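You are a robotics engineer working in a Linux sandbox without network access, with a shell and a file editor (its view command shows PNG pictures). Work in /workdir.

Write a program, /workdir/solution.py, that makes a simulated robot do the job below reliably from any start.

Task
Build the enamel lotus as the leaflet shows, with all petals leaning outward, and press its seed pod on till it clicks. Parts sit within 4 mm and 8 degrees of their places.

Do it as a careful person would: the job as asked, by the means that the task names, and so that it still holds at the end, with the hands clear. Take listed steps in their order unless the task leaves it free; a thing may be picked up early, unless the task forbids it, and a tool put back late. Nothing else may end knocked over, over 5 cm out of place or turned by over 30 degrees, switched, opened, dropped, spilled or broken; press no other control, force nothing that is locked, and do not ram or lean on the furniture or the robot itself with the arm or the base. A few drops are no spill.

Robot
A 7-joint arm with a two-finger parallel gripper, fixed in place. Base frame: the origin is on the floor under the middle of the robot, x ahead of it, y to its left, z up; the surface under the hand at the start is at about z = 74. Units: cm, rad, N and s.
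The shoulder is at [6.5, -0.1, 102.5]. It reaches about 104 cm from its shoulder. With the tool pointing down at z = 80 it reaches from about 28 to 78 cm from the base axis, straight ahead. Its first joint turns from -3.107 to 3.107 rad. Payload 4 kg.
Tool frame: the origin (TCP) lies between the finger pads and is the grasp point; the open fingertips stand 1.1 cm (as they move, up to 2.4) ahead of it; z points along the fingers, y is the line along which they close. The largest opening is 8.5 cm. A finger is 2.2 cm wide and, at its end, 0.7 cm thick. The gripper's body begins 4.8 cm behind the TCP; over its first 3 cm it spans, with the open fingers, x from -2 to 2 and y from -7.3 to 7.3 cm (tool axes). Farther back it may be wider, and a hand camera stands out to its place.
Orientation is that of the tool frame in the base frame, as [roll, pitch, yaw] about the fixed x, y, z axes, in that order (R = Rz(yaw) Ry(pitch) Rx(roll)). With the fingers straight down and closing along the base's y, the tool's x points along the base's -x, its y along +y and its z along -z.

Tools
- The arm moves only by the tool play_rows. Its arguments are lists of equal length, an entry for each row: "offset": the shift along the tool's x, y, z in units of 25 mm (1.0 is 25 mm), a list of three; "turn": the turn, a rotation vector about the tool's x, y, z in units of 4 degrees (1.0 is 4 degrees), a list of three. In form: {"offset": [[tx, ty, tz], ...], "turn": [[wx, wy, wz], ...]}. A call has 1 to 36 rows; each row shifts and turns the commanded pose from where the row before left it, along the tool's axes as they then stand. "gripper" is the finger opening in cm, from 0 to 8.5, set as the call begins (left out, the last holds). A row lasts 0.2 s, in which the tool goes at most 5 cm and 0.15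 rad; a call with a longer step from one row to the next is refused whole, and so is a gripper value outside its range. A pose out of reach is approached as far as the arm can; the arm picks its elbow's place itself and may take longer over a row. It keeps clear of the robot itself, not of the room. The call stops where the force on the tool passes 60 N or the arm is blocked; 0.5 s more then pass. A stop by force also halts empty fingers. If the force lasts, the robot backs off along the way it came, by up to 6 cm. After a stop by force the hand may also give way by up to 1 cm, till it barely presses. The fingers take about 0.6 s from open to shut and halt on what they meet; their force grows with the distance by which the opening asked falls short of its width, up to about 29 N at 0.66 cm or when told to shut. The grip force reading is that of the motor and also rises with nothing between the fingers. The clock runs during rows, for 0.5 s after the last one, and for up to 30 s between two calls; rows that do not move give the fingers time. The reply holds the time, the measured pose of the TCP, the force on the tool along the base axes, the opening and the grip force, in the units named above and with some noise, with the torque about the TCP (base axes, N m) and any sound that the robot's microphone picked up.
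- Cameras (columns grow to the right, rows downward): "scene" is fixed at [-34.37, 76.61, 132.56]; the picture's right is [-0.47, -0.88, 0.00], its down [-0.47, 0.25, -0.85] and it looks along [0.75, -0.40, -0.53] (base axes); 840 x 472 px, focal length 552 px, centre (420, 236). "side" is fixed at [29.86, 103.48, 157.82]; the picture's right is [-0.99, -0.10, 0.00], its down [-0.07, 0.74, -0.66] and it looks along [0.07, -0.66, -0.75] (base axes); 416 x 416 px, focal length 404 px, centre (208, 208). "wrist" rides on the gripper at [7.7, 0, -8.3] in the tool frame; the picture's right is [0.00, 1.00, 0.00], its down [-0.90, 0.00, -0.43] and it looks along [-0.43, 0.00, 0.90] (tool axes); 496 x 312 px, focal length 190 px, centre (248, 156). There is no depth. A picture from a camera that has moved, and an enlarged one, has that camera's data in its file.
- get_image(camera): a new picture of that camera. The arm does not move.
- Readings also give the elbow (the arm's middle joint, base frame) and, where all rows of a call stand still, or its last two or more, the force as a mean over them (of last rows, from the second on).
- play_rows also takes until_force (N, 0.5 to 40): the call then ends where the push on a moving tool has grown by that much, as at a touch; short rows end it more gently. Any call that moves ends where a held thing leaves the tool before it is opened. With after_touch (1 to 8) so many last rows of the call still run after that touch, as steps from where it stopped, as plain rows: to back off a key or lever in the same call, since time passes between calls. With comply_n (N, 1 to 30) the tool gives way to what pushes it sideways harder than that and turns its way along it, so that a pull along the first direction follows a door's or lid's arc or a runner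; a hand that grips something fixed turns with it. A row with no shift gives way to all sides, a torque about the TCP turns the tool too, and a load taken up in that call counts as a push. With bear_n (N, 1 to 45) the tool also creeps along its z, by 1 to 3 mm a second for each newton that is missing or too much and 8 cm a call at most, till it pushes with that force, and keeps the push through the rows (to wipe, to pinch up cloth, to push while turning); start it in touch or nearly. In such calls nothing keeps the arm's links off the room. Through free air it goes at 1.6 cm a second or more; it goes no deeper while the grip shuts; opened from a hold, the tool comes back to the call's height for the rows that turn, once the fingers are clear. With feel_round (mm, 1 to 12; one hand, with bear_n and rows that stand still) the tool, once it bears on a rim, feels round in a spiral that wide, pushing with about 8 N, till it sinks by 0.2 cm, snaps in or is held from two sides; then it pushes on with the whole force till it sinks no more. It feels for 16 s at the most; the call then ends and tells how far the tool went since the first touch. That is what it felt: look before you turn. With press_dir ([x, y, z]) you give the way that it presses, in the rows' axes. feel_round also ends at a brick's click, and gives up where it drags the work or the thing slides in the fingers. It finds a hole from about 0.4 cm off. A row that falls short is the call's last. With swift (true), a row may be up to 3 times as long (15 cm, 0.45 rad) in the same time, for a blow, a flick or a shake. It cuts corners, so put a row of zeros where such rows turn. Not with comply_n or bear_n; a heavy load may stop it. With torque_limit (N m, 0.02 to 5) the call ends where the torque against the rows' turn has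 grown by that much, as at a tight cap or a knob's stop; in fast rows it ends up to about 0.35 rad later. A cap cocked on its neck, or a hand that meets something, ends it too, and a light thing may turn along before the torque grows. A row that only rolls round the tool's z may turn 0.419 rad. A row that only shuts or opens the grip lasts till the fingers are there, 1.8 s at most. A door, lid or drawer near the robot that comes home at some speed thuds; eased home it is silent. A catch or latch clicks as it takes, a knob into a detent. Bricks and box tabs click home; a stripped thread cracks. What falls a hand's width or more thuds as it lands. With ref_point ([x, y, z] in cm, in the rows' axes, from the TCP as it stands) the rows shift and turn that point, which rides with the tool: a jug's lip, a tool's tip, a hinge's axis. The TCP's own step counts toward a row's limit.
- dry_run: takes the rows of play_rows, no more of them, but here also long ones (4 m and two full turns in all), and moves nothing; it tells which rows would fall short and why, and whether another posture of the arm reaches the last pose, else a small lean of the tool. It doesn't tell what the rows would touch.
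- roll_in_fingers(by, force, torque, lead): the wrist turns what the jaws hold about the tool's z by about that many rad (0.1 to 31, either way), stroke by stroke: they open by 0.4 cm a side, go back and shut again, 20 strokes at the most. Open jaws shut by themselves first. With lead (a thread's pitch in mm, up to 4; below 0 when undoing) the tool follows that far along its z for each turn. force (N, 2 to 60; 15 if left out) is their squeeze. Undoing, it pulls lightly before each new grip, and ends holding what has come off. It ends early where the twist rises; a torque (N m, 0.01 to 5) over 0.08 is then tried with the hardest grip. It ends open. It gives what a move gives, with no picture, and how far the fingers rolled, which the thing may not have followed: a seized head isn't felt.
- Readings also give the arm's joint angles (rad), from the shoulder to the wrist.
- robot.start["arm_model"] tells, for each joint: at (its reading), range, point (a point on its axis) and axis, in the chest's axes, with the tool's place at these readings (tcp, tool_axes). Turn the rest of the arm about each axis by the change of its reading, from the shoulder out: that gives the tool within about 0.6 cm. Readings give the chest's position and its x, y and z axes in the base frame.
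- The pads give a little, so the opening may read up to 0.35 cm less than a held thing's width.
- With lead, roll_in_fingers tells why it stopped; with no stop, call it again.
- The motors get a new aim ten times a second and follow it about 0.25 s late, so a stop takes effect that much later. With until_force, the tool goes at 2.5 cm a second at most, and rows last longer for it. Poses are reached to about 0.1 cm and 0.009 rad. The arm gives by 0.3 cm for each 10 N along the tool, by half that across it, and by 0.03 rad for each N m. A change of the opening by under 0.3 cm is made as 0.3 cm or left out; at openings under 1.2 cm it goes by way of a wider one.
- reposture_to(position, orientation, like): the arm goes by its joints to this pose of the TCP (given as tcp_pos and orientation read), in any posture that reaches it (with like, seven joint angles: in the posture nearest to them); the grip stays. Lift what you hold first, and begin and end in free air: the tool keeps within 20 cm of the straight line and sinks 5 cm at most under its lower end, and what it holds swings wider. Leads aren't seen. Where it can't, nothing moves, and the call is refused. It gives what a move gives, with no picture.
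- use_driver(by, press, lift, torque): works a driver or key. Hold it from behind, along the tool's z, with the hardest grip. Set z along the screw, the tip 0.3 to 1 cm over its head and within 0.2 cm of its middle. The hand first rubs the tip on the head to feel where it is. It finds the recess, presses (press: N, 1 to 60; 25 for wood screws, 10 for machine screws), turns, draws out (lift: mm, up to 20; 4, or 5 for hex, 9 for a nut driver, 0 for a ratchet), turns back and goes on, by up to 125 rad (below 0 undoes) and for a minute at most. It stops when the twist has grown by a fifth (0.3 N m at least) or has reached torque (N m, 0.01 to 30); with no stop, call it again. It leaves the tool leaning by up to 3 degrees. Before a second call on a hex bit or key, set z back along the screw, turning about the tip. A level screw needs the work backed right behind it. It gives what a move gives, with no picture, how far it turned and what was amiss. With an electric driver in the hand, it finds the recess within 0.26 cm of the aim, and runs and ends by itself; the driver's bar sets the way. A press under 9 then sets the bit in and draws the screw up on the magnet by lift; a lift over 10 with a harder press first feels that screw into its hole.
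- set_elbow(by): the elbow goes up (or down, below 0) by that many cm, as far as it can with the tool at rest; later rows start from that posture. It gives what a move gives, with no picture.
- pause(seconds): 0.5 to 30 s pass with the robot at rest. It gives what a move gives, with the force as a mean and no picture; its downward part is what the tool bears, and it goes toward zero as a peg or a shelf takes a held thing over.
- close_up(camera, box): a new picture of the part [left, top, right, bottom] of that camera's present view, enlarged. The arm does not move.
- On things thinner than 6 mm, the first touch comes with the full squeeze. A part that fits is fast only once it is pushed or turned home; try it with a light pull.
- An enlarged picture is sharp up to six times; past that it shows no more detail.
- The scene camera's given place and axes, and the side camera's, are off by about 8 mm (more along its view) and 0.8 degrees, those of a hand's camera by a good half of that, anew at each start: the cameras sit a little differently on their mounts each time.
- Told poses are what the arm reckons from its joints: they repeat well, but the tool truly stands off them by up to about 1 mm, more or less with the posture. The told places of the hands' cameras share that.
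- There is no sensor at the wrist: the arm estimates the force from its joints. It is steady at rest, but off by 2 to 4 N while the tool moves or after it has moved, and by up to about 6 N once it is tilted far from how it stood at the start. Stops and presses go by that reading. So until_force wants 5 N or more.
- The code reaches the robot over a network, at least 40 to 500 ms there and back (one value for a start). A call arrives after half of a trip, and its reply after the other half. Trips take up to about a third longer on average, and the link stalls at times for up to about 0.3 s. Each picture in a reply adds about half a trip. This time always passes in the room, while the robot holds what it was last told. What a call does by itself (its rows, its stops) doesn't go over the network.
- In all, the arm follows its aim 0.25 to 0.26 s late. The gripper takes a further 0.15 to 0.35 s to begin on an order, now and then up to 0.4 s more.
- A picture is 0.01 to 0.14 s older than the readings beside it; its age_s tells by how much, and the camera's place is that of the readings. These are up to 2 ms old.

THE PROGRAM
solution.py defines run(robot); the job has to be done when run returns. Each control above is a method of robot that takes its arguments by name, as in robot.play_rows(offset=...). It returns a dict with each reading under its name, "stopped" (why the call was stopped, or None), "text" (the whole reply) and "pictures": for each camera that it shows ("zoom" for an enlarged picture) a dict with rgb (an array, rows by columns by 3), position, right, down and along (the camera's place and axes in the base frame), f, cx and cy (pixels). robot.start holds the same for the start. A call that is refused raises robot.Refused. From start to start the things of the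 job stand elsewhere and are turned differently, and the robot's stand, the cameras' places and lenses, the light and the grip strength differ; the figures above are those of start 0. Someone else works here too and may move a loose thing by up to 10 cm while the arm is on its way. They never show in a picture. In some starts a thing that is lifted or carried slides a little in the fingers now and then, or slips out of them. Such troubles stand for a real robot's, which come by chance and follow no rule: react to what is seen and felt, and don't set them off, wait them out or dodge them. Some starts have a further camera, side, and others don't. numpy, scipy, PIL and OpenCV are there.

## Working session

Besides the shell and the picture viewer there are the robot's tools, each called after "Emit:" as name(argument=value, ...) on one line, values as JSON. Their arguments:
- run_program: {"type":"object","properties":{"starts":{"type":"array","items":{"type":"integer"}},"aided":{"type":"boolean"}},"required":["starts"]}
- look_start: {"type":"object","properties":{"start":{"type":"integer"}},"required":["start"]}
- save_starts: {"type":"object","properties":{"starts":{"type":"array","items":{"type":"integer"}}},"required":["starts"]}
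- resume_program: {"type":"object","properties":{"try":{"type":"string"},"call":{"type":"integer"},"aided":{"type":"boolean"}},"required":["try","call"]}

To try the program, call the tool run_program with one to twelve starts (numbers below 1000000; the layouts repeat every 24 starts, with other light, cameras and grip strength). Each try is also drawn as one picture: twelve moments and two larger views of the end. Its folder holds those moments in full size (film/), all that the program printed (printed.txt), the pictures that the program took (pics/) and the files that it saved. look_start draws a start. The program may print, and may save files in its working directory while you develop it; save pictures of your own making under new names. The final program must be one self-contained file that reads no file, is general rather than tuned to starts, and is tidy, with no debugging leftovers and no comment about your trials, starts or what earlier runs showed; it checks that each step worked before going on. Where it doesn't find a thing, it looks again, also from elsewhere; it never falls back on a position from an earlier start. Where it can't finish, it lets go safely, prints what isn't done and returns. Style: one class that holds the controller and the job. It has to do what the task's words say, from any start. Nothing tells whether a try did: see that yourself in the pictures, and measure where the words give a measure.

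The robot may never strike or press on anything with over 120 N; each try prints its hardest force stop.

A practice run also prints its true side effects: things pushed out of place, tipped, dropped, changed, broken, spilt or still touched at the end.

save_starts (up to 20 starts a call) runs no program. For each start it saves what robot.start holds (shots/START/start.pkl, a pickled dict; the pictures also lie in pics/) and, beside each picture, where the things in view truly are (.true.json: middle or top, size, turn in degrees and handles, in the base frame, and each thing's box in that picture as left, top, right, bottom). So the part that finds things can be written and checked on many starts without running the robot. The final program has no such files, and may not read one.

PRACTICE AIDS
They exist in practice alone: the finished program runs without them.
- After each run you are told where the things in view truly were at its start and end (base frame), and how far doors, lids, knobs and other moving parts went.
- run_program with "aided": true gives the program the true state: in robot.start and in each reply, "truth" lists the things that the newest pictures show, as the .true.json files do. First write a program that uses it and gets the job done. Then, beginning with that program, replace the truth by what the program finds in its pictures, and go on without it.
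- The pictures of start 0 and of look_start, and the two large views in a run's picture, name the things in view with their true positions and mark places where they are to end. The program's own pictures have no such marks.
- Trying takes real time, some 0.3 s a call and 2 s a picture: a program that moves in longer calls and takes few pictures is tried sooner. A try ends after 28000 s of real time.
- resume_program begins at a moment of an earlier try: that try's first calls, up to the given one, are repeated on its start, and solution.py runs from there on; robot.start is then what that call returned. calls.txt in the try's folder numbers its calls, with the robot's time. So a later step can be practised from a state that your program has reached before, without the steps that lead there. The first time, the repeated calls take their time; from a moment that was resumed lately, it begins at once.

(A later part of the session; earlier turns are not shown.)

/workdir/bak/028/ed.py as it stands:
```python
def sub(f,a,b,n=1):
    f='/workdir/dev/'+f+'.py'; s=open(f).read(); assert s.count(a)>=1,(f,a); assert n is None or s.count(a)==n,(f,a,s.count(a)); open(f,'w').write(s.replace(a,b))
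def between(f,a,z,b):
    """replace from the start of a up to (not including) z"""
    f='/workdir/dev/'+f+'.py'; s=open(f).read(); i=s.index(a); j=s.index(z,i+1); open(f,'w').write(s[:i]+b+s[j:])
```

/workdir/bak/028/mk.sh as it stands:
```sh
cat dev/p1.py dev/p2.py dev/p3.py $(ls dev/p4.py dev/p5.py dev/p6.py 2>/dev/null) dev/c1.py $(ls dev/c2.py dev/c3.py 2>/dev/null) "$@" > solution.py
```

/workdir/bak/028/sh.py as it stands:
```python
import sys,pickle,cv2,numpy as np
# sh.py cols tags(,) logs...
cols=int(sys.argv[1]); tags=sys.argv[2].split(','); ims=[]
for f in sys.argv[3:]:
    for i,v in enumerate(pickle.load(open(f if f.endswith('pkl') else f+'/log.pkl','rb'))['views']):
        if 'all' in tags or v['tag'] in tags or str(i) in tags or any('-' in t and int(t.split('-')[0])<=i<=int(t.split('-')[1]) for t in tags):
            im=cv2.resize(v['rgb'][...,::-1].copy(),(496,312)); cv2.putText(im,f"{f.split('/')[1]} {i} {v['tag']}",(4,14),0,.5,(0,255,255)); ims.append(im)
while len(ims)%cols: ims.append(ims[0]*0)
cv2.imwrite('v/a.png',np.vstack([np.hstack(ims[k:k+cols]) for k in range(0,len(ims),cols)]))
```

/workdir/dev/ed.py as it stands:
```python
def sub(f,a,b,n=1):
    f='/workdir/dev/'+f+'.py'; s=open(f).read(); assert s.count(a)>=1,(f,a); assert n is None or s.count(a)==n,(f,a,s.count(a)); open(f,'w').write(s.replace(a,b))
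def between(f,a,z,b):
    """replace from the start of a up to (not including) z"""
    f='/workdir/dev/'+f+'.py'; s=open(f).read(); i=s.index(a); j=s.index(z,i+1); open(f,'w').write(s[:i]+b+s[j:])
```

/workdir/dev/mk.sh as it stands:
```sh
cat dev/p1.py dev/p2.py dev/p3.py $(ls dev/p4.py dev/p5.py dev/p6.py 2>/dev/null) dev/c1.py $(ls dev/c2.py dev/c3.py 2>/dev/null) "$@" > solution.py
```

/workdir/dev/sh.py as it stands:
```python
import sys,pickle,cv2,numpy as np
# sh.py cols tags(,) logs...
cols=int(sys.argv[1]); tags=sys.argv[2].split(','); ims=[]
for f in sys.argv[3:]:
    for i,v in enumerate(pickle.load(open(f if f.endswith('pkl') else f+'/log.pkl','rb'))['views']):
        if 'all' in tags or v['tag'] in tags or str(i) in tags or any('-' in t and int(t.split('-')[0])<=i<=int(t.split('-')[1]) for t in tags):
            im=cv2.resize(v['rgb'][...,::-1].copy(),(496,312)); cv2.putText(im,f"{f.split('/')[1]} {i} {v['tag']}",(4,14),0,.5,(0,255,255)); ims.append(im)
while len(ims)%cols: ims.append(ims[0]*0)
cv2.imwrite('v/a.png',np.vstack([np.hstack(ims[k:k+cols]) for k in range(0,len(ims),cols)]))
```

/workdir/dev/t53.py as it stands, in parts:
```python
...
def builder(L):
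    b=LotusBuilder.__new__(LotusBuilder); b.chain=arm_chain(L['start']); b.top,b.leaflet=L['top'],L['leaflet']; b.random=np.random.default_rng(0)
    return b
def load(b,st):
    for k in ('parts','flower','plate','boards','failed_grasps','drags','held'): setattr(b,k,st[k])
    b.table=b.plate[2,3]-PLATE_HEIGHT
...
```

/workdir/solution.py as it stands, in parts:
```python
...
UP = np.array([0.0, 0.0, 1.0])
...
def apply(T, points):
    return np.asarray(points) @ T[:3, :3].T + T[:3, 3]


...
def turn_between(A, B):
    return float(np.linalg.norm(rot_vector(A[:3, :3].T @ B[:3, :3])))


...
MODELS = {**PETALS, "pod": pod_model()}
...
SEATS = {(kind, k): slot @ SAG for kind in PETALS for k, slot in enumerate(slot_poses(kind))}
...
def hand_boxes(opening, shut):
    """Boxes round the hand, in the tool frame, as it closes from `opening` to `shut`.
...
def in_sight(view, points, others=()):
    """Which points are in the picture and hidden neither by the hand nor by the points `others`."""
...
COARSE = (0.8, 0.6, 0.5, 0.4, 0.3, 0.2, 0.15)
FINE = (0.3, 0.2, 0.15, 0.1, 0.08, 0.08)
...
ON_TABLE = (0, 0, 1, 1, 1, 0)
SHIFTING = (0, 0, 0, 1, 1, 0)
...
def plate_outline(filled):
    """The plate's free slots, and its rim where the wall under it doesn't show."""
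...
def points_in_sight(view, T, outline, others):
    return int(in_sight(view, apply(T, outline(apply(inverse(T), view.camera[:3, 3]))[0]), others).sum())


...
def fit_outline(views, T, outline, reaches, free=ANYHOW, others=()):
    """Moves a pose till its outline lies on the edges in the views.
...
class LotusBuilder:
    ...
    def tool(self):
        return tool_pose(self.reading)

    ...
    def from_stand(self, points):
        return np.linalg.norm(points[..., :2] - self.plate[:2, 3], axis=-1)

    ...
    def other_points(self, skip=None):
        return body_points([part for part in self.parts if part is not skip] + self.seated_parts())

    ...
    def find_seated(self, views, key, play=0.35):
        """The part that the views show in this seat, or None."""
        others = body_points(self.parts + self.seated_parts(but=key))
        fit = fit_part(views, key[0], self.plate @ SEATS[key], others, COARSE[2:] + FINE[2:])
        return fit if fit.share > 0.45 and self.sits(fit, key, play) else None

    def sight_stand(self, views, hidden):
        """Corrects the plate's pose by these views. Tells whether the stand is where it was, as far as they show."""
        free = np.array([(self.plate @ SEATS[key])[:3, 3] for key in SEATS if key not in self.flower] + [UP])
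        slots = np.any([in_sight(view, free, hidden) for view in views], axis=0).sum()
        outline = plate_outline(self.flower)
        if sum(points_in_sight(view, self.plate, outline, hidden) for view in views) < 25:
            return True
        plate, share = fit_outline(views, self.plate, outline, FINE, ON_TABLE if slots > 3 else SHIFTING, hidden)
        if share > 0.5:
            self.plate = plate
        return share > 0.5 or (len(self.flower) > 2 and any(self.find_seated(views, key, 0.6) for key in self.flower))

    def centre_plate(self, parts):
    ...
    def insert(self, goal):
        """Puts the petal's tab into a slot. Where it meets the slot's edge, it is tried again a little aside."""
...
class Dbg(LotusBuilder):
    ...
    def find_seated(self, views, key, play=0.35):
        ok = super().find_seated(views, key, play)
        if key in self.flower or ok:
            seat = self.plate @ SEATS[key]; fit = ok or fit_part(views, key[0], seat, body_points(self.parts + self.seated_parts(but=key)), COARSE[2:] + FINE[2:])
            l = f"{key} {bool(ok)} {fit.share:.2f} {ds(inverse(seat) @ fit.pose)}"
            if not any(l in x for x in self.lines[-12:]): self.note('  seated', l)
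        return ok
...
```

Emit:
run_program(starts=[93,99,82,88])

```text
start 93: the program ran to its end; ended at 969 s after 486 calls; force stops 0; side effects: none; picture: runs/034_start93/film.png
truly, at the start (base frame, cm): lotus stand middle [41.3, 24.7, 78.5], turned -87.0 degrees; large petal middle [26.5, 53.6, 75.0], turned 146.0 degrees; large petal middle [20.7, 61.9, 76.0], turned 18.0 degrees; large petal middle [21.8, 48.5, 78.4], turned 52.0 degrees; large petal middle [28.8, 67.6, 74.7], turned 35.0 degrees; large petal middle [7.9, 61.9, 75.0], turned -80.0 degrees; small petal middle [59.6, 2.6, 75.8], turned 31.0 degrees; small petal middle [49.9, 10.4, 74.8], turned 17.0 degrees; small petal middle [69.3, -1.6, 75.0], turned -115.0 degrees; small petal middle [67.9, 27.1, 75.4], turned 46.0 degrees; small petal middle [75.9, 17.2, 75.4], turned -58.0 degrees; seed pod middle [74.1, 2.6, 76.1], turned -9.0 degrees; small petal board middle [66.0, 12.6, 75.2], turned -50.0 degrees
truly, at the end (base frame, cm): lotus stand middle [41.3, 24.7, 78.5], turned -88.0 degrees; large petal middle [47.3, 20.8, 83.7], turned -34.0 degrees; large petal middle [34.2, 24.4, 83.7], turned -178.0 degrees; large petal middle [46.9, 29.1, 83.7], turned 38.0 degrees; large petal middle [38.9, 31.4, 83.7], turned 110.0 degrees; large petal middle [39.4, 17.8, 83.7], turned -106.0 degrees; small petal middle [39.0, 44.4, 74.5], turned -67.0 degrees; small petal middle [49.8, 10.4, 74.8], turned 17.0 degrees; small petal middle [69.3, -1.6, 75.0], turned -114.0 degrees; small petal middle [38.1, 26.8, 84.4], turned 146.0 degrees; small petal middle [48.2, 42.3, 74.5], turned -76.0 degrees; seed pod middle [74.1, 2.6, 76.1], turned -9.0 degrees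; lotus leaflet middle [61.2, 62.9, 87.3], turned -47.0 degrees; large petal board middle [18.7, 58.6, 75.2], turned -38.0 degrees; small petal board middle [66.0, 12.6, 75.2], turned -50.0 degrees
STOP
e e sT e sT e sT e |staged 3| lS lS lS lS lS i U OUT4 sS U OUT2 sTc e U OUT2 sTc e flower 6 real 1074

start 99: the program ran to its end; ended at 1177 s after 565 calls; force stops 0; side effects: none; picture: runs/034_start99/film.png
truly, at the start (base frame, cm): lotus stand middle [42.1, 26.5, 78.5], turned 57.0 degrees; large petal middle [34.5, 54.8, 75.0], turned -122.0 degrees; large petal middle [21.8, 65.5, 75.2], turned -30.0 degrees; large petal middle [24.9, 43.5, 75.2], turned -165.0 degrees; large petal middle [8.3, 54.9, 75.2], turned -55.0 degrees; large petal middle [29.5, 60.5, 74.7], turned 54.0 degrees; small petal middle [64.6, 28.7, 75.2], turned -34.0 degrees; small petal middle [62.4, 22.0, 76.2], turned 164.0 degrees; small petal middle [49.2, 10.0, 74.6], turned -28.0 degrees; small petal middle [77.9, 16.5, 74.5], turned -37.0 degrees; small petal middle [66.4, 17.7, 76.1], turned 27.0 degrees; seed pod middle [68.7, 3.6, 76.4], turned -18.0 degrees; small petal board middle [63.8, 12.9, 75.2], turned -57.0 degrees
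truly, at the end (base frame, cm): lotus stand middle [42.1, 26.5, 78.5], turned 57.0 degrees; large petal middle [40.3, 19.6, 83.7], turned -105.0 degrees; large petal middle [39.5, 33.2, 83.7], turned 111.0 degrees; large petal middle [47.6, 31.1, 83.7], turned 39.0 degrees; large petal middle [35.0, 26.1, 83.7], turned -177.0 degrees; large petal middle [48.1, 22.7, 83.7], turned -33.0 degrees; small petal middle [28.1, 53.4, 75.4], turned -54.0 degrees; small petal middle [23.0, 46.4, 75.4], turned -21.0 degrees; small petal middle [49.2, 10.0, 74.6], turned -28.0 degrees; small petal middle [77.9, 16.5, 74.5], turned -37.0 degrees; small petal middle [36.5, 44.5, 74.5], turned -35.0 degrees; seed pod middle [69.0, 4.2, 76.4], turned 46.0 degrees; large petal board middle [19.1, 52.5, 75.2], turned -40.0 degrees; lotus leaflet middle [66.7, 50.6, 87.3], turned -40.0 degrees; small petal board middle [63.8, 12.9, 75.2], turned -57.0 degrees
Setback: the part seems to have turned in the fingers.
STOP
e e sT e sT ! sT e sTc e |staged 3| lS lS lS lS lTc e lR lS i U OUT2 sTc e U OUT2 sTc e U OUT2 sTc e flower 5 real 1338

start 82: the program ran to its end; ended at 1238 s after 537 calls; force stops 0; side effects: none; picture: runs/034_start82/film.png
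truly, at the start (base frame, cm): lotus stand middle [37.6, 41.4, 78.5], turned 156.0 degrees; large petal middle [0.7, 63.3, 75.5], turned -127.0 degrees; large petal middle [18.9, 80.4, 74.5], turned -62.0 degrees; large petal middle [30.7, 64.7, 74.7], turned -42.0 degrees; large petal middle [7.4, 57.8, 75.5], turned -125.0 degrees; large petal middle [22.8, 67.7, 75.2], turned -67.0 degrees; small petal middle [67.9, 35.4, 75.2], turned -116.0 degrees; small petal middle [44.5, 23.2, 75.4], turned -144.0 degrees; small petal middle [66.6, 14.9, 75.3], turned 72.0 degrees; small petal middle [57.0, 26.7, 76.1], turned 99.0 degrees; small petal middle [61.8, 39.4, 75.3], turned 72.0 degrees; seed pod middle [80.1, 10.0, 75.5], turned -64.0 degrees; small petal board middle [60.8, 25.1, 75.2], turned -40.0 degrees
truly, at the end (base frame, cm): lotus stand middle [37.6, 41.4, 78.5], turned 156.0 degrees; large petal middle [32.3, 46.2, 83.7], turned 138.0 degrees; large petal middle [31.4, 37.8, 83.7], turned -150.0 degrees; large petal middle [44.7, 40.7, 83.7], turned -6.0 degrees; large petal middle [39.1, 34.4, 83.7], turned -78.0 degrees; large petal middle [40.5, 47.9, 83.7], turned 66.0 degrees; small petal middle [67.9, 35.4, 75.2], turned -116.0 degrees; small petal middle [66.3, 20.4, 75.4], turned -72.0 degrees; small petal middle [19.5, 61.1, 75.4], turned -43.0 degrees; small petal middle [57.0, 26.7, 76.1], turned 99.0 degrees; small petal middle [62.0, 2.8, 74.5], turned -118.0 degrees; seed pod middle [80.1, 10.0, 75.5], turned -64.0 degrees; small petal board middle [60.8, 25.1, 75.2], turned -40.0 degrees
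Setback: the part seems to have turned in the fingers.
STOP
e e sT e sT ! sT e sT e |staged 3| lS lS lS lS lTc e lS i U OUT4 sT e U OUT2 sTc e U OUT4 sTc e flower 5 real 1302

start 88: the program ran to its end; ended at 1126 s after 555 calls; force stops 0; side effects: none; picture: runs/034_start88/film.png
truly, at the start (base frame, cm): lotus stand middle [37.2, 35.6, 78.5], turned -50.0 degrees; large petal middle [13.7, 58.2, 76.6], turned -82.0 degrees; large petal middle [23.4, 55.1, 75.2], turned 165.0 degrees; large petal middle [33.2, 61.5, 75.2], turned -55.0 degrees; large petal middle [27.5, 74.6, 74.7], turned -27.0 degrees; large petal middle [17.3, 47.8, 74.7], turned -72.0 degrees; small petal middle [71.5, 30.5, 74.6], turned 172.0 degrees; small petal middle [48.9, 19.3, 75.8], turned -35.0 degrees; small petal middle [68.2, 14.8, 75.4], turned -170.0 degrees; small petal middle [61.7, 3.5, 75.1], turned 18.0 degrees; small petal middle [63.7, 25.0, 76.1], turned 41.0 degrees; seed pod middle [75.9, 20.4, 76.4], turned -67.0 degrees; large petal board middle [21.4, 62.2, 75.2], turned -41.0 degrees
truly, at the end (base frame, cm): lotus stand middle [37.2, 35.6, 78.5], turned -50.0 degrees; large petal middle [44.3, 36.1, 83.7], turned 4.0 degrees; large petal middle [39.8, 29.0, 83.7], turned -68.0 degrees; large petal middle [38.9, 42.5, 83.7], turned 76.0 degrees; large petal middle [31.6, 31.1, 83.7], turned -140.0 degrees; large petal middle [31.1, 39.4, 83.7], turned 148.0 degrees; small petal middle [71.5, 30.5, 74.6], turned 172.0 degrees; small petal middle [55.6, 36.2, 74.5], turned 96.0 degrees; small petal middle [68.2, 14.8, 75.4], turned -170.0 degrees; small petal middle [2.6, 69.3, 74.5], turned 154.0 degrees; small petal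 middle [26.0, 56.9, 75.4], turned -49.0 degrees; seed pod middle [75.9, 20.4, 76.4], turned -67.0 degrees; small petal board middle [64.4, 18.7, 75.2], turned -41.0 degrees; lotus leaflet middle [58.7, 64.4, 87.3], turned -34.0 degrees
STOP
e e sT e sT e sT e |staged 3| lS lS lS lTc e lS lTc e lS i U OUT4 sT e U OUT7 sTc e U OUT4 sTc e flower 5 real 1262
```

```bash
cd /workdir && for s in 99 82; do grep -B7 "SETBACK" runs/034_start$s/notes.txt | cut -c1-190; done; for s in 93 99 82 88; do grep -A1 draw_out runs/034_start$s/notes.txt | grep -v "^--" | cut -c1-130; done
```

```text
236 v27  replan small [65.49 28.26 75.13] -> table shut 4.2 worth 0.54 -0.38 tilt 12 grip [3.53 0.   1.64] [-180.  -70.  180.]
242 v27   play {'until_force': 8} stop: None F [-0.7, 1.3, 0.4] w 5.04 z 76.99
244 v27   play {'gripper': 0.0} stop: None F [-0.8, 1.1, 2.7] w 4.11 z 77.03
248 v28   held n1 0.98 tab moved [-0.26  0.01 -0.1 ] turn [  2.2 -21.6   1.1] vs rough [-0.15 -0.01 -0.25]
248 v28   route 2 edge 27 top 94 clear 0.0
253 v28 set_down small table None [43.28 39.54 75.26] [ -0.   46.  -76.5] tilt 3
255 v29   held n2 0.97 tab moved [0.25 0.01 0.04] turn [-2.1 21.9 -0.7] vs rough [ 0.07  0.   -0.18]
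255 v29 SETBACK the part seems to have turned in the fingers
270 v27   play {'until_force': 8} stop: None F [-0.4, -4.0, 1.9] w 4.99 z 77.43
273 v27   play {'gripper': 0.0} stop: None F [-0.7, -3.9, 1.8] w 4.16 z 77.45
278 v28   held n1 0.96 tab moved [0.08 0.   0.13] turn [ 2.9 -2.4 -0.1] vs rough [ 0.05 -0.02 -0.19]
278 v28   route 2 edge 16 top 94 clear 0.9
284 v28 set_down small table None [32.14 45.44 74.78] [   0.    71.  -176.4] tilt 7
285 v29   held n2 0.98 tab moved [-0.01  0.03 -0.07] turn [ 4.  -0.7  0.4] vs rough [ 0.02 -0.   -0.1 ]
294 v30   held n1 0.98 tab moved [-0.48  0.24 -2.03] turn [ 1.1 22.7  2.6] vs rough [-0.02  0.06 -0.03]
294 v30 SETBACK the part seems to have turned in the fingers
774 v86 draw_out [-3.97  0.51  0.  ] r 8.9
777 v87   held n1 1.00 tab moved [-0.16  0.06  0.11] turn [ 0.  -0.2 -0.1] vs rough [ 0.01  0.   -0.  ]
844 v95 draw_out [1.82 0.83 0.  ] r 8.8
847 v95   route 2 edge 26 top 95 clear 0.7
922 v99 draw_out [0.37 1.97 0.  ] r 8.8
926 v99   route 2 edge 29 top 94 clear 0.5
976 v100 draw_out [1.8  0.87 0.  ] r 8.7
978 v100   route 4 edge 27 top 95 clear 0.1
1056 v104 draw_out [0.32 1.97 0.  ] r 8.7
1059 v104   route 3 edge 29 top 94 clear 0.9
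1137 v108 draw_out [-1.53  1.29  0.  ] r 9.2
1140 v108   route 2 edge 18 top 93 clear -0.5
1011 v96 draw_out [ 2.59 -3.05  0.  ] r 11.3
1014 v97   held n1 0.98 tab moved [-0.04  0.01  0.04] turn [0.7 0.1 0.2] vs rough [ 0.01 -0.01 -0.06]
1098 v103 draw_out [-1.98 -0.32  0.  ] r 9.5
1102 v103   route 2 edge 17 top 93 clear 0.1
1184 v107 draw_out [3.96 0.59 0.  ] r 10.9
1188 v107   route 3 edge 15 top 93 clear -0.1
913 v94 draw_out [ 2.35 -3.24  0.  ] r 11.3
915 v94   route 4 edge 14 top 94 clear 0.7
993 v98 draw_out [ 6.2  -3.25  0.  ] r 13.3
995 v98   route 4 edge 18 top 94 clear 1.0
1066 v102 draw_out [-3.5   1.93  0.  ] r 11.1
1068 v102   route 4 edge 14 top 99 clear 0.2
```

```bash
cd /workdir && sh dev/mk.sh && grep -n "SETBACK" runs/033_start96/notes.txt | cut -c1-120; L=$(grep -n "does not find" runs/033_start96/notes.txt | head -1 | cut -d: -f1); sed -n "$((L-52)),$((L-25))p" runs/033_start96/notes.txt | cut -c1-170
```

```text
40:311 v34 SETBACK the held thing left the tool
191:1104 v117 SETBACK the tab does not find its slot
312:1599 v173 SETBACK the held thing left the tool
337:1686 v180 SETBACK the held thing left the tool
385:1893 v205 SETBACK stopped in row 2: the held thing left the tool
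990 v90   play {'until_force': 8} stop: None F [-0.3, 0.5, 3.2] w 6.19 z 76.4
992 v90   play {'gripper': 0.0} stop: None F [0.0, 1.1, 2.6] w 5.2 z 76.41
997 v91   held n1 0.96 tab moved [-0.18  0.04  0.11] turn [ 0.2 -1.2 -0.4] vs rough [-0.01  0.   -0.01]
997 v91   route 3 edge 4 top 96 clear 0.1
1005 v92   held n2 0.95 tab moved [ 0.01  0.   -0.01] turn [ 0.2  0.  -0.2] vs rough [-0.01  0.    0.03]
1005 v93   seated ('large', 4) False 0.00 [0. 0. 0.] [0. 0. 0.]
1005 v93   seated ('large', 0) False 0.00 [0. 0. 0.] [0. 0. 0.]
1005 v93   seated ('large', 1) False 0.00 [0. 0. 0.] [0. 0. 0.]
1005 v93   seated ('large', 2) True 0.90 [0.32 0.22 0.35] [-2.2 -6.7 -8.3]
1005 v93   goal [ 0. -0.] 0.0
1005 v93   route 1 edge 4 top 96 clear 1.0
1006 v93 insert large stand ('large', 3) [35.87 29.09 81.83] [   0.     0.  -132.3] tilt 31
1011 v94   held n3 0.96 tab moved [ 0.01 -0.   -0.01] turn [ 0.1  0.  -0. ] vs rough [-0.01  0.01  0.03]
1014 v95   held n4 0.95 tab moved [ 0.01 -0.   -0.01] turn [0.1 0.  0. ] vs rough [ 0.   -0.    0.02]
1014 v95   slot [0. 0.]
1018 v95   play {'until_force': 6} stop: stopped in row 7: the force on the tool changed by as much as was asked; th F [-0.5, 1.6, 1.6] w 5.2 z 87.44
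1019 v96   push 0.8 res [ 0.01 -0.02] reached -0.15
1023 v97   held n4 0.98 tab moved [-0.09 -0.   -0.24] turn [ 0.2 -2.6 -0.1] vs rough [0.01 0.   0.  ]
1025 v98   held n4 0.95 tab moved [-0.01  0.01 -0.  ] turn [-0.  -0.1 -0.1] vs rough [0.01 0.   0.  ]
1025 v98   slot [0. 0.]
1029 v98   play {'until_force': 6} stop: stopped in row 6: the force on the tool changed by as much as was asked; th F [-0.4, 1.1, 1.8] w 5.2 z 87.38
1030 v99   push 0.8 res [-0.04  0.02] reached -0.15
1034 v100   held n4 0.95 tab moved [-0.11  0.   -0.21] turn [-0.  -2.5 -0.1] vs rough [0.01 0.   0.  ]
1037 v101   held n4 0.95 tab moved [ 0.   -0.01 -0.02] turn [ 0.  -0.2  0.1] vs rough [ 0.01 -0.    0.  ]
1037 v101   slot [0. 0.]
1041 v101   play {'until_force': 6} stop: stopped in row 7: the force on the tool changed by as much as was asked; th F [-0.5, 0.9, 2.0] w 5.2 z 87.36
1042 v102   push 0.8 res [-0.03  0.  ] reached -0.07
1047 v103   held n4 0.95 tab moved [-0.01  0.   -0.05] turn [ 0.  -0.5 -0. ] vs rough [ 0.01 -0.    0.  ]
```

```bash
cd /workdir && python3 dev/sh.py 3 92,93,95,96,117,121 runs/033_start96; L=$(grep -n "does not find" runs/033_start96/notes.txt | head -1 | cut -d: -f1); sed -n "$((L+1)),$((L+45))p" runs/033_start96/notes.txt | grep -v "play\|held n" | cut -c1-150 | head -30; grep "insert large\| goal \| slot " runs/033_start96/notes.txt | head -16 | cut -c1-120
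```

```text
1109 v118   route 3 edge 10 top 96 clear 0.7
1116 v118 set_down large table None [32.88 55.5  76.01] [  0.   51.5 -29.2] tilt 8
1147 v123 examine [36.04 53.73 75.49] 8 s0.92 s0.91 s0.92 s0.83 p0.61 s0.90 l0.88 flower 4
1175 v126   seated ('large', 0) True 0.81 [-0.11  0.02  0.11] [0.4 0.9 0.4]
1175 v126   seated ('large', 1) True 0.87 [0.02 0.03 0.05] [1.  0.  0.1]
1175 v126   seated ('large', 2) True 0.89 [-0.01  0.03  0.07] [0.3 0.8 0.1]
1175 v126   seated ('large', 4) True 0.88 [-0.05 -0.03  0.08] [-0.1 -0.2  0.5]
1175 v126   seated ('large', 0) True 0.81 [-0.07  0.    0.11] [0.4 0.9 0.4]
1175 v126   seated ('large', 1) True 0.86 [ 0.01 -0.01  0.05] [1. 0. 0.]
1175 v126   seated ('large', 2) True 0.89 [-0.04  0.02  0.07] [0.3 0.8 0.1]
1175 v126   seated ('large', 4) True 0.88 [-0.02 -0.    0.08] [-0.1 -0.2  0.4]
1175 v126 inspect_flower s0.92 s0.91 s0.92 s0.83 p0.61 s0.90 l0.88 flower 4
1175 v126 plan large [36.07 53.67 75.46] -> stand shut 5.3 worth 0.63 0.60 tilt 21 grip [-3.37  0.    2.78] [-180.  -30.    0.]
1206 v127  renew True [ 0.01 -0.03  0.  ] 0.1
1206 v127  replan large [36.09 53.65 75.46] -> stand shut 5.3 worth 0.63 0.60 tilt 21 grip [-3.37 -0.    2.78] [180. -30.   0.]
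1215 v128   route 3 edge 18 top 96 clear 0.4
1232 v130   goal [ 0.01 -0.06] 0.2
1232 v130   route 1 edge 9 top 96 clear 1.0
1234 v130 insert large stand ('large', 3) [35.27 29.13 81.83] [   0.     0.  -136.3] tilt 20
1241 v132   slot [0. 0.]
1246 v133   push 0.8 res [-0.1   0.02] reached 0.73
1249 v134   push 1.35 res None reached 1.35
1255 v135   seated ('large', 3) True 0.85 [-0.03  0.03  0.22] [ 0.  -0.6  0.5]
1286 v138   seated ('large', 0) True 0.83 [-0.1   0.03  0.05] [-0.2  1.4  0.4]
1286 v138   seated ('large', 1) True 0.80 [0.01 0.01 0.02] [1.2 0.4 0.4]
1286 v138   seated ('large', 2) True 0.85 [ 0.02 -0.01  0.02] [ 0.8 -0.   1. ]
1286 v138   seated ('large', 3) True 0.86 [ 0.   -0.02  0.04] [-0.4 -0.4 -0.2]
1286 v138   seated ('large', 4) True 0.83 [-0.04 -0.01  0.03] [-0.3 -0.1  0.1]
1286 v138   seated ('large', 0) True 0.83 [-0.08 -0.    0.05] [-0.2  1.4  0.4]
1286 v138   seated ('large', 1) True 0.80 [-0.01 -0.02  0.02] [1.2 0.4 0.3]
172 v23   goal [-0.07 -0.  ] 0.1
173 v23 insert large stand ('large', 0) [43.29 33.41 81.83] [ 0.   0.  11.7] tilt 41
180 v25   slot [0. 0.]
457 v45   goal [-0.09  0.06] 0.0
459 v45 insert large stand ('large', 4) [41.06 28.6  81.83] [  0.    0.  -60.3] tilt 51
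466 v47   slot [0. 0.]
603 v58   goal [-0.18 -0.08] 0.0
605 v58 insert large stand ('large', 1) [39.35 36.98 81.83] [ 0.   0.  83.7] tilt 50
612 v60   slot [0. 0.]
759 v71   goal [-0.08 -0.12] 0.0
761 v71 insert large stand ('large', 2) [34.78 34.38 81.83] [  0.    0.  155.7] tilt 51
768 v73   slot [0. 0.]
1005 v93   goal [ 0. -0.] 0.0
1006 v93 insert large stand ('large', 3) [35.87 29.09 81.83] [   0.     0.  -132.3] tilt 31
1014 v95   slot [0. 0.]
1025 v98   slot [0. 0.]
```

View /workdir/v/a.png

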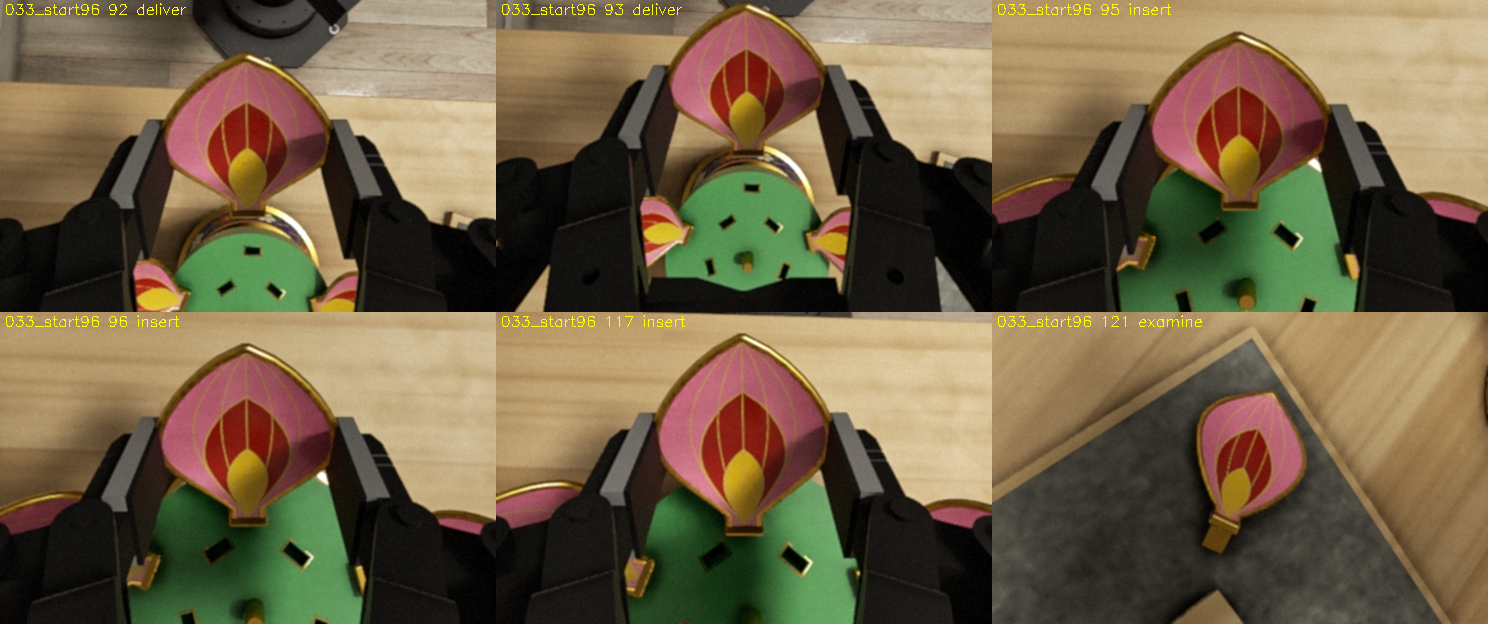

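```bash
cd /workdir && cat > dev/t54.py <<'E'
import sys,glob,pickle,numpy as np
sys.path.insert(0,'.'); sys.path.insert(0,'dev')
from t53 import *
import inspect
if 0: print(inspect.getsource(make_view))
def view_of(v):
    o=float(np.clip(round(v['grip'],1),0,8.5))
    return Record(rgb=v['rgb'].astype(np.float32)*v['gain'].astype(np.float32),f=v['f'],centre=v['centre'],told=v['told'],tool=v['tool'],camera=v['told']@v['mount'],hand=hand_boxes(o,o))
D=[];n=0
for f in sorted(glob.glob('runs/02[89]_*/log.pkl')+glob.glob('runs/03[34]_*/log.pkl')):
    L=pickle.load(open(f,'rb')); b=builder(L); V=L['views']; S=L['states']
    for st,nx in zip(S,S[1:]):
        if st['name']!='deliver': continue
        load(b,st); ids=[i for i in range(st['v'],nx['v']) if V[i]['tag'] in('insert','press_on')]
        if not ids or b.from_stand(V[ids[0]]['tool'][:3,3])>13: continue
        i=ids[0]-1; view=view_of(V[i]); hidden=np.vstack([b.other_points(),apply(view.tool@b.held.grip,MODELS[b.held.kind].body)])
        free=np.array([(b.plate@SEATS[k])[:3,3] for k in SEATS if k not in b.flower]+[UP]); slots=in_sight(view,free,hidden).sum()
        outline=plate_outline(b.flower); np_=points_in_sight(view,b.plate,outline,hidden)
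        if np_<25: continue
        fr=ON_TABLE if slots>3 else SHIFTING
        A,a=fit_outline([view],b.plate,outline,FINE,fr,hidden); B,c=fit_outline([view],b.plate,outline,COARSE+FINE[3:],fr,hidden); n+=1
        d=np.linalg.norm(A[:3,3]-B[:3,3])
        if a<=0.5 or (c>0.5 and d>0.05): print(f[5:16],i,len(b.flower),'slots',slots,np_,'fine %.2f coarse %.2f'%(a,c),'shift',(B-b.plate)[:2,3],'%.1f'%np.degrees(turn_between(B,b.plate)),'next plate',(nx['plate']-b.plate)[:2,3], 'end', (L['plate']-b.plate)[:2,3])
print(n)
E
grep -n "def make_view" -A14 solution.py; python3 dev/t54.py
```

```text
355:def make_view(picture, mount=np.eye(4), hand=None, place=WRIST_CAMERA[:3, 3], gains=1.0):
356-    """A picture with its camera's pose. `place` is where on the tool the camera is told to be; `mount` corrects it."""
357-    axes = Rotation.from_matrix(np.array([picture[k] for k in ("right", "down", "along")]).T).as_matrix()
358-    told = pose(axes, picture["position"])
359-    return Record(rgb=np.float32(gains * np.asarray(picture["rgb"])), f=picture["f"], hand=hand,
360-                  centre=np.array([picture["cx"], picture["cy"]]) - 0.5, told=told, camera=told @ mount,
361-                  tool=told @ inverse(pose(WRIST_CAMERA[:3, :3], place)))
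362-
363-
364-def remounted(view, mount):
365-    return Record(**{**vars(view), "camera": view.told @ mount, "hand": None})
366-
367-
368-def carried(view, by):
369-    """The same view with its camera and the hand moved."""
028_start21 193 9 slots 3 29 fine 0.41 coarse 0.41 shift [ 0.   -0.02] 0.0 next plate [0. 0.] end [ 0.06 -0.09]
028_start63 139 9 slots 3 27 fine 0.41 coarse 0.41 shift [-0.04  0.02] 0.0 next plate [0. 0.] end [0.01 0.04]
028_start68 185 9 slots 3 29 fine 0.41 coarse 0.41 shift [0.03 0.  ] 0.0 next plate [0. 0.] end [ 0.09 -0.01]
029_start75 227 9 slots 3 27 fine 0.41 coarse 0.41 shift [-0.01 -0.  ] 0.0 next plate [0. 0.] end [-0.01  0.06]
033_start96 93 4 slots 3 49 fine 0.00 coarse 0.40 shift [-0.52 -0.01] 0.0 next plate [0. 0.] end [-0.37 -0.19]
033_start96 142 5 slots 7 99 fine 0.48 coarse 0.48 shift [-0.06 -0.02] 0.4 next plate [0. 0.] end [-0.02  0.03]
034_start82 65 2 slots 7 103 fine 0.49 coarse 0.49 shift [0.03 0.09] 0.2 next plate [0.03 0.09] end [-0.04  0.22]
276
```

```bash
cd /workdir && sed -i 's/COARSE+FINE\[3:\],fr,hidden/COARSE+FINE[3:],ON_TABLE,hidden/' dev/t54.py && python3 dev/t54.py
```

```text
028_start21 193 9 slots 3 29 fine 0.41 coarse 0.41 shift [0.02 0.  ] 0.6 next plate [0. 0.] end [ 0.06 -0.09]
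028_start63 139 9 slots 3 27 fine 0.41 coarse 0.41 shift [-0.03  0.04] 0.4 next plate [0. 0.] end [0.01 0.04]
028_start64 182 9 slots 2 27 fine 0.96 coarse 0.93 shift [ 0.03 -0.14] 2.7 next plate [-0.04 -0.04] end [-0.   -0.04]
028_start66 63 4 slots 2 55 fine 0.73 coarse 0.85 shift [0.1  0.11] 1.2 next plate [0.06 0.08] end [ 0.1  -0.05]
028_start68 185 9 slots 3 29 fine 0.41 coarse 0.41 shift [0.03 0.01] 0.3 next plate [0. 0.] end [ 0.09 -0.01]
029_start71 174 9 slots 2 26 fine 0.96 coarse 1.00 shift [-0.07 -0.05] 1.7 next plate [-0.09  0.02] end [-0.04 -0.01]
029_start73 212 9 slots 3 32 fine 0.76 coarse 0.78 shift [-0.04 -0.09] 1.2 next plate [ 0.01 -0.07] end [-0.01  0.01]
029_start75 227 9 slots 3 27 fine 0.41 coarse 0.44 shift [-0.03 -0.03] 0.8 next plate [0. 0.] end [-0.01  0.06]
029_start76 172 9 slots 2 29 fine 0.83 coarse 0.80 shift [-0.08 -0.01] 1.1 next plate [-0.09  0.04] end [-0.01  0.05]
029_start78 49 2 slots 3 76 fine 0.74 coarse 0.92 shift [-0.17  0.11] 0.7 next plate [-0.2   0.07] end [-0.04  0.15]
033_start96 93 4 slots 3 49 fine 0.00 coarse 0.88 shift [-0.4  -0.11] 3.0 next plate [0. 0.] end [-0.37 -0.19]
033_start96 142 5 slots 7 99 fine 0.48 coarse 0.48 shift [-0.06 -0.02] 0.4 next plate [0. 0.] end [-0.02  0.03]
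033_start99 205 9 slots 3 29 fine 0.83 coarse 0.86 shift [-0.03  0.02] 1.8 next plate [ 0.03 -0.04] end [ 0.05 -0.08]
034_start82 65 2 slots 7 103 fine 0.49 coarse 0.49 shift [0.03 0.09] 0.2 next plate [0.03 0.09] end [-0.04  0.22]
276
```

```bash
cd /workdir && python3 - <<'E'
exec(open('dev/ed.py').read())
sub('c3','''        plate, share = fit_outline(views, self.plate, outline, FINE, ON_TABLE if slots > 3 else SHIFTING, hidden)
        if share > 0.5:
            self.plate = plate
        return share > 0.5 or (len(self.flower) > 2 and any(self.find_seated(views, key, 0.6) for key in self.flower))
''','''        for reaches, freedom in ((FINE, ON_TABLE if slots > 3 else SHIFTING), (COARSE + FINE[3:], ON_TABLE)):
            plate, share = fit_outline(views, self.plate, outline, reaches, freedom, hidden)
            if share > 0.5:
                self.plate = plate
                return True
        return len(self.flower) > 2 and any(self.find_seated(views, key, 0.6) for key in self.flower)
''')
E
sh dev/mk.sh; python3 -c "import solution"; awk 'length>120' solution.py | wc -l; grep -c "Dbg\|pickle\|open(" solution.py; python3 -m pyflakes solution.py 2>&1 | head; mkdir -p bak/035 && cp solution.py dev/p?.py dev/c?.py bak/035/
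```

```text
0
0
python3.13: No module named pyflakes
```

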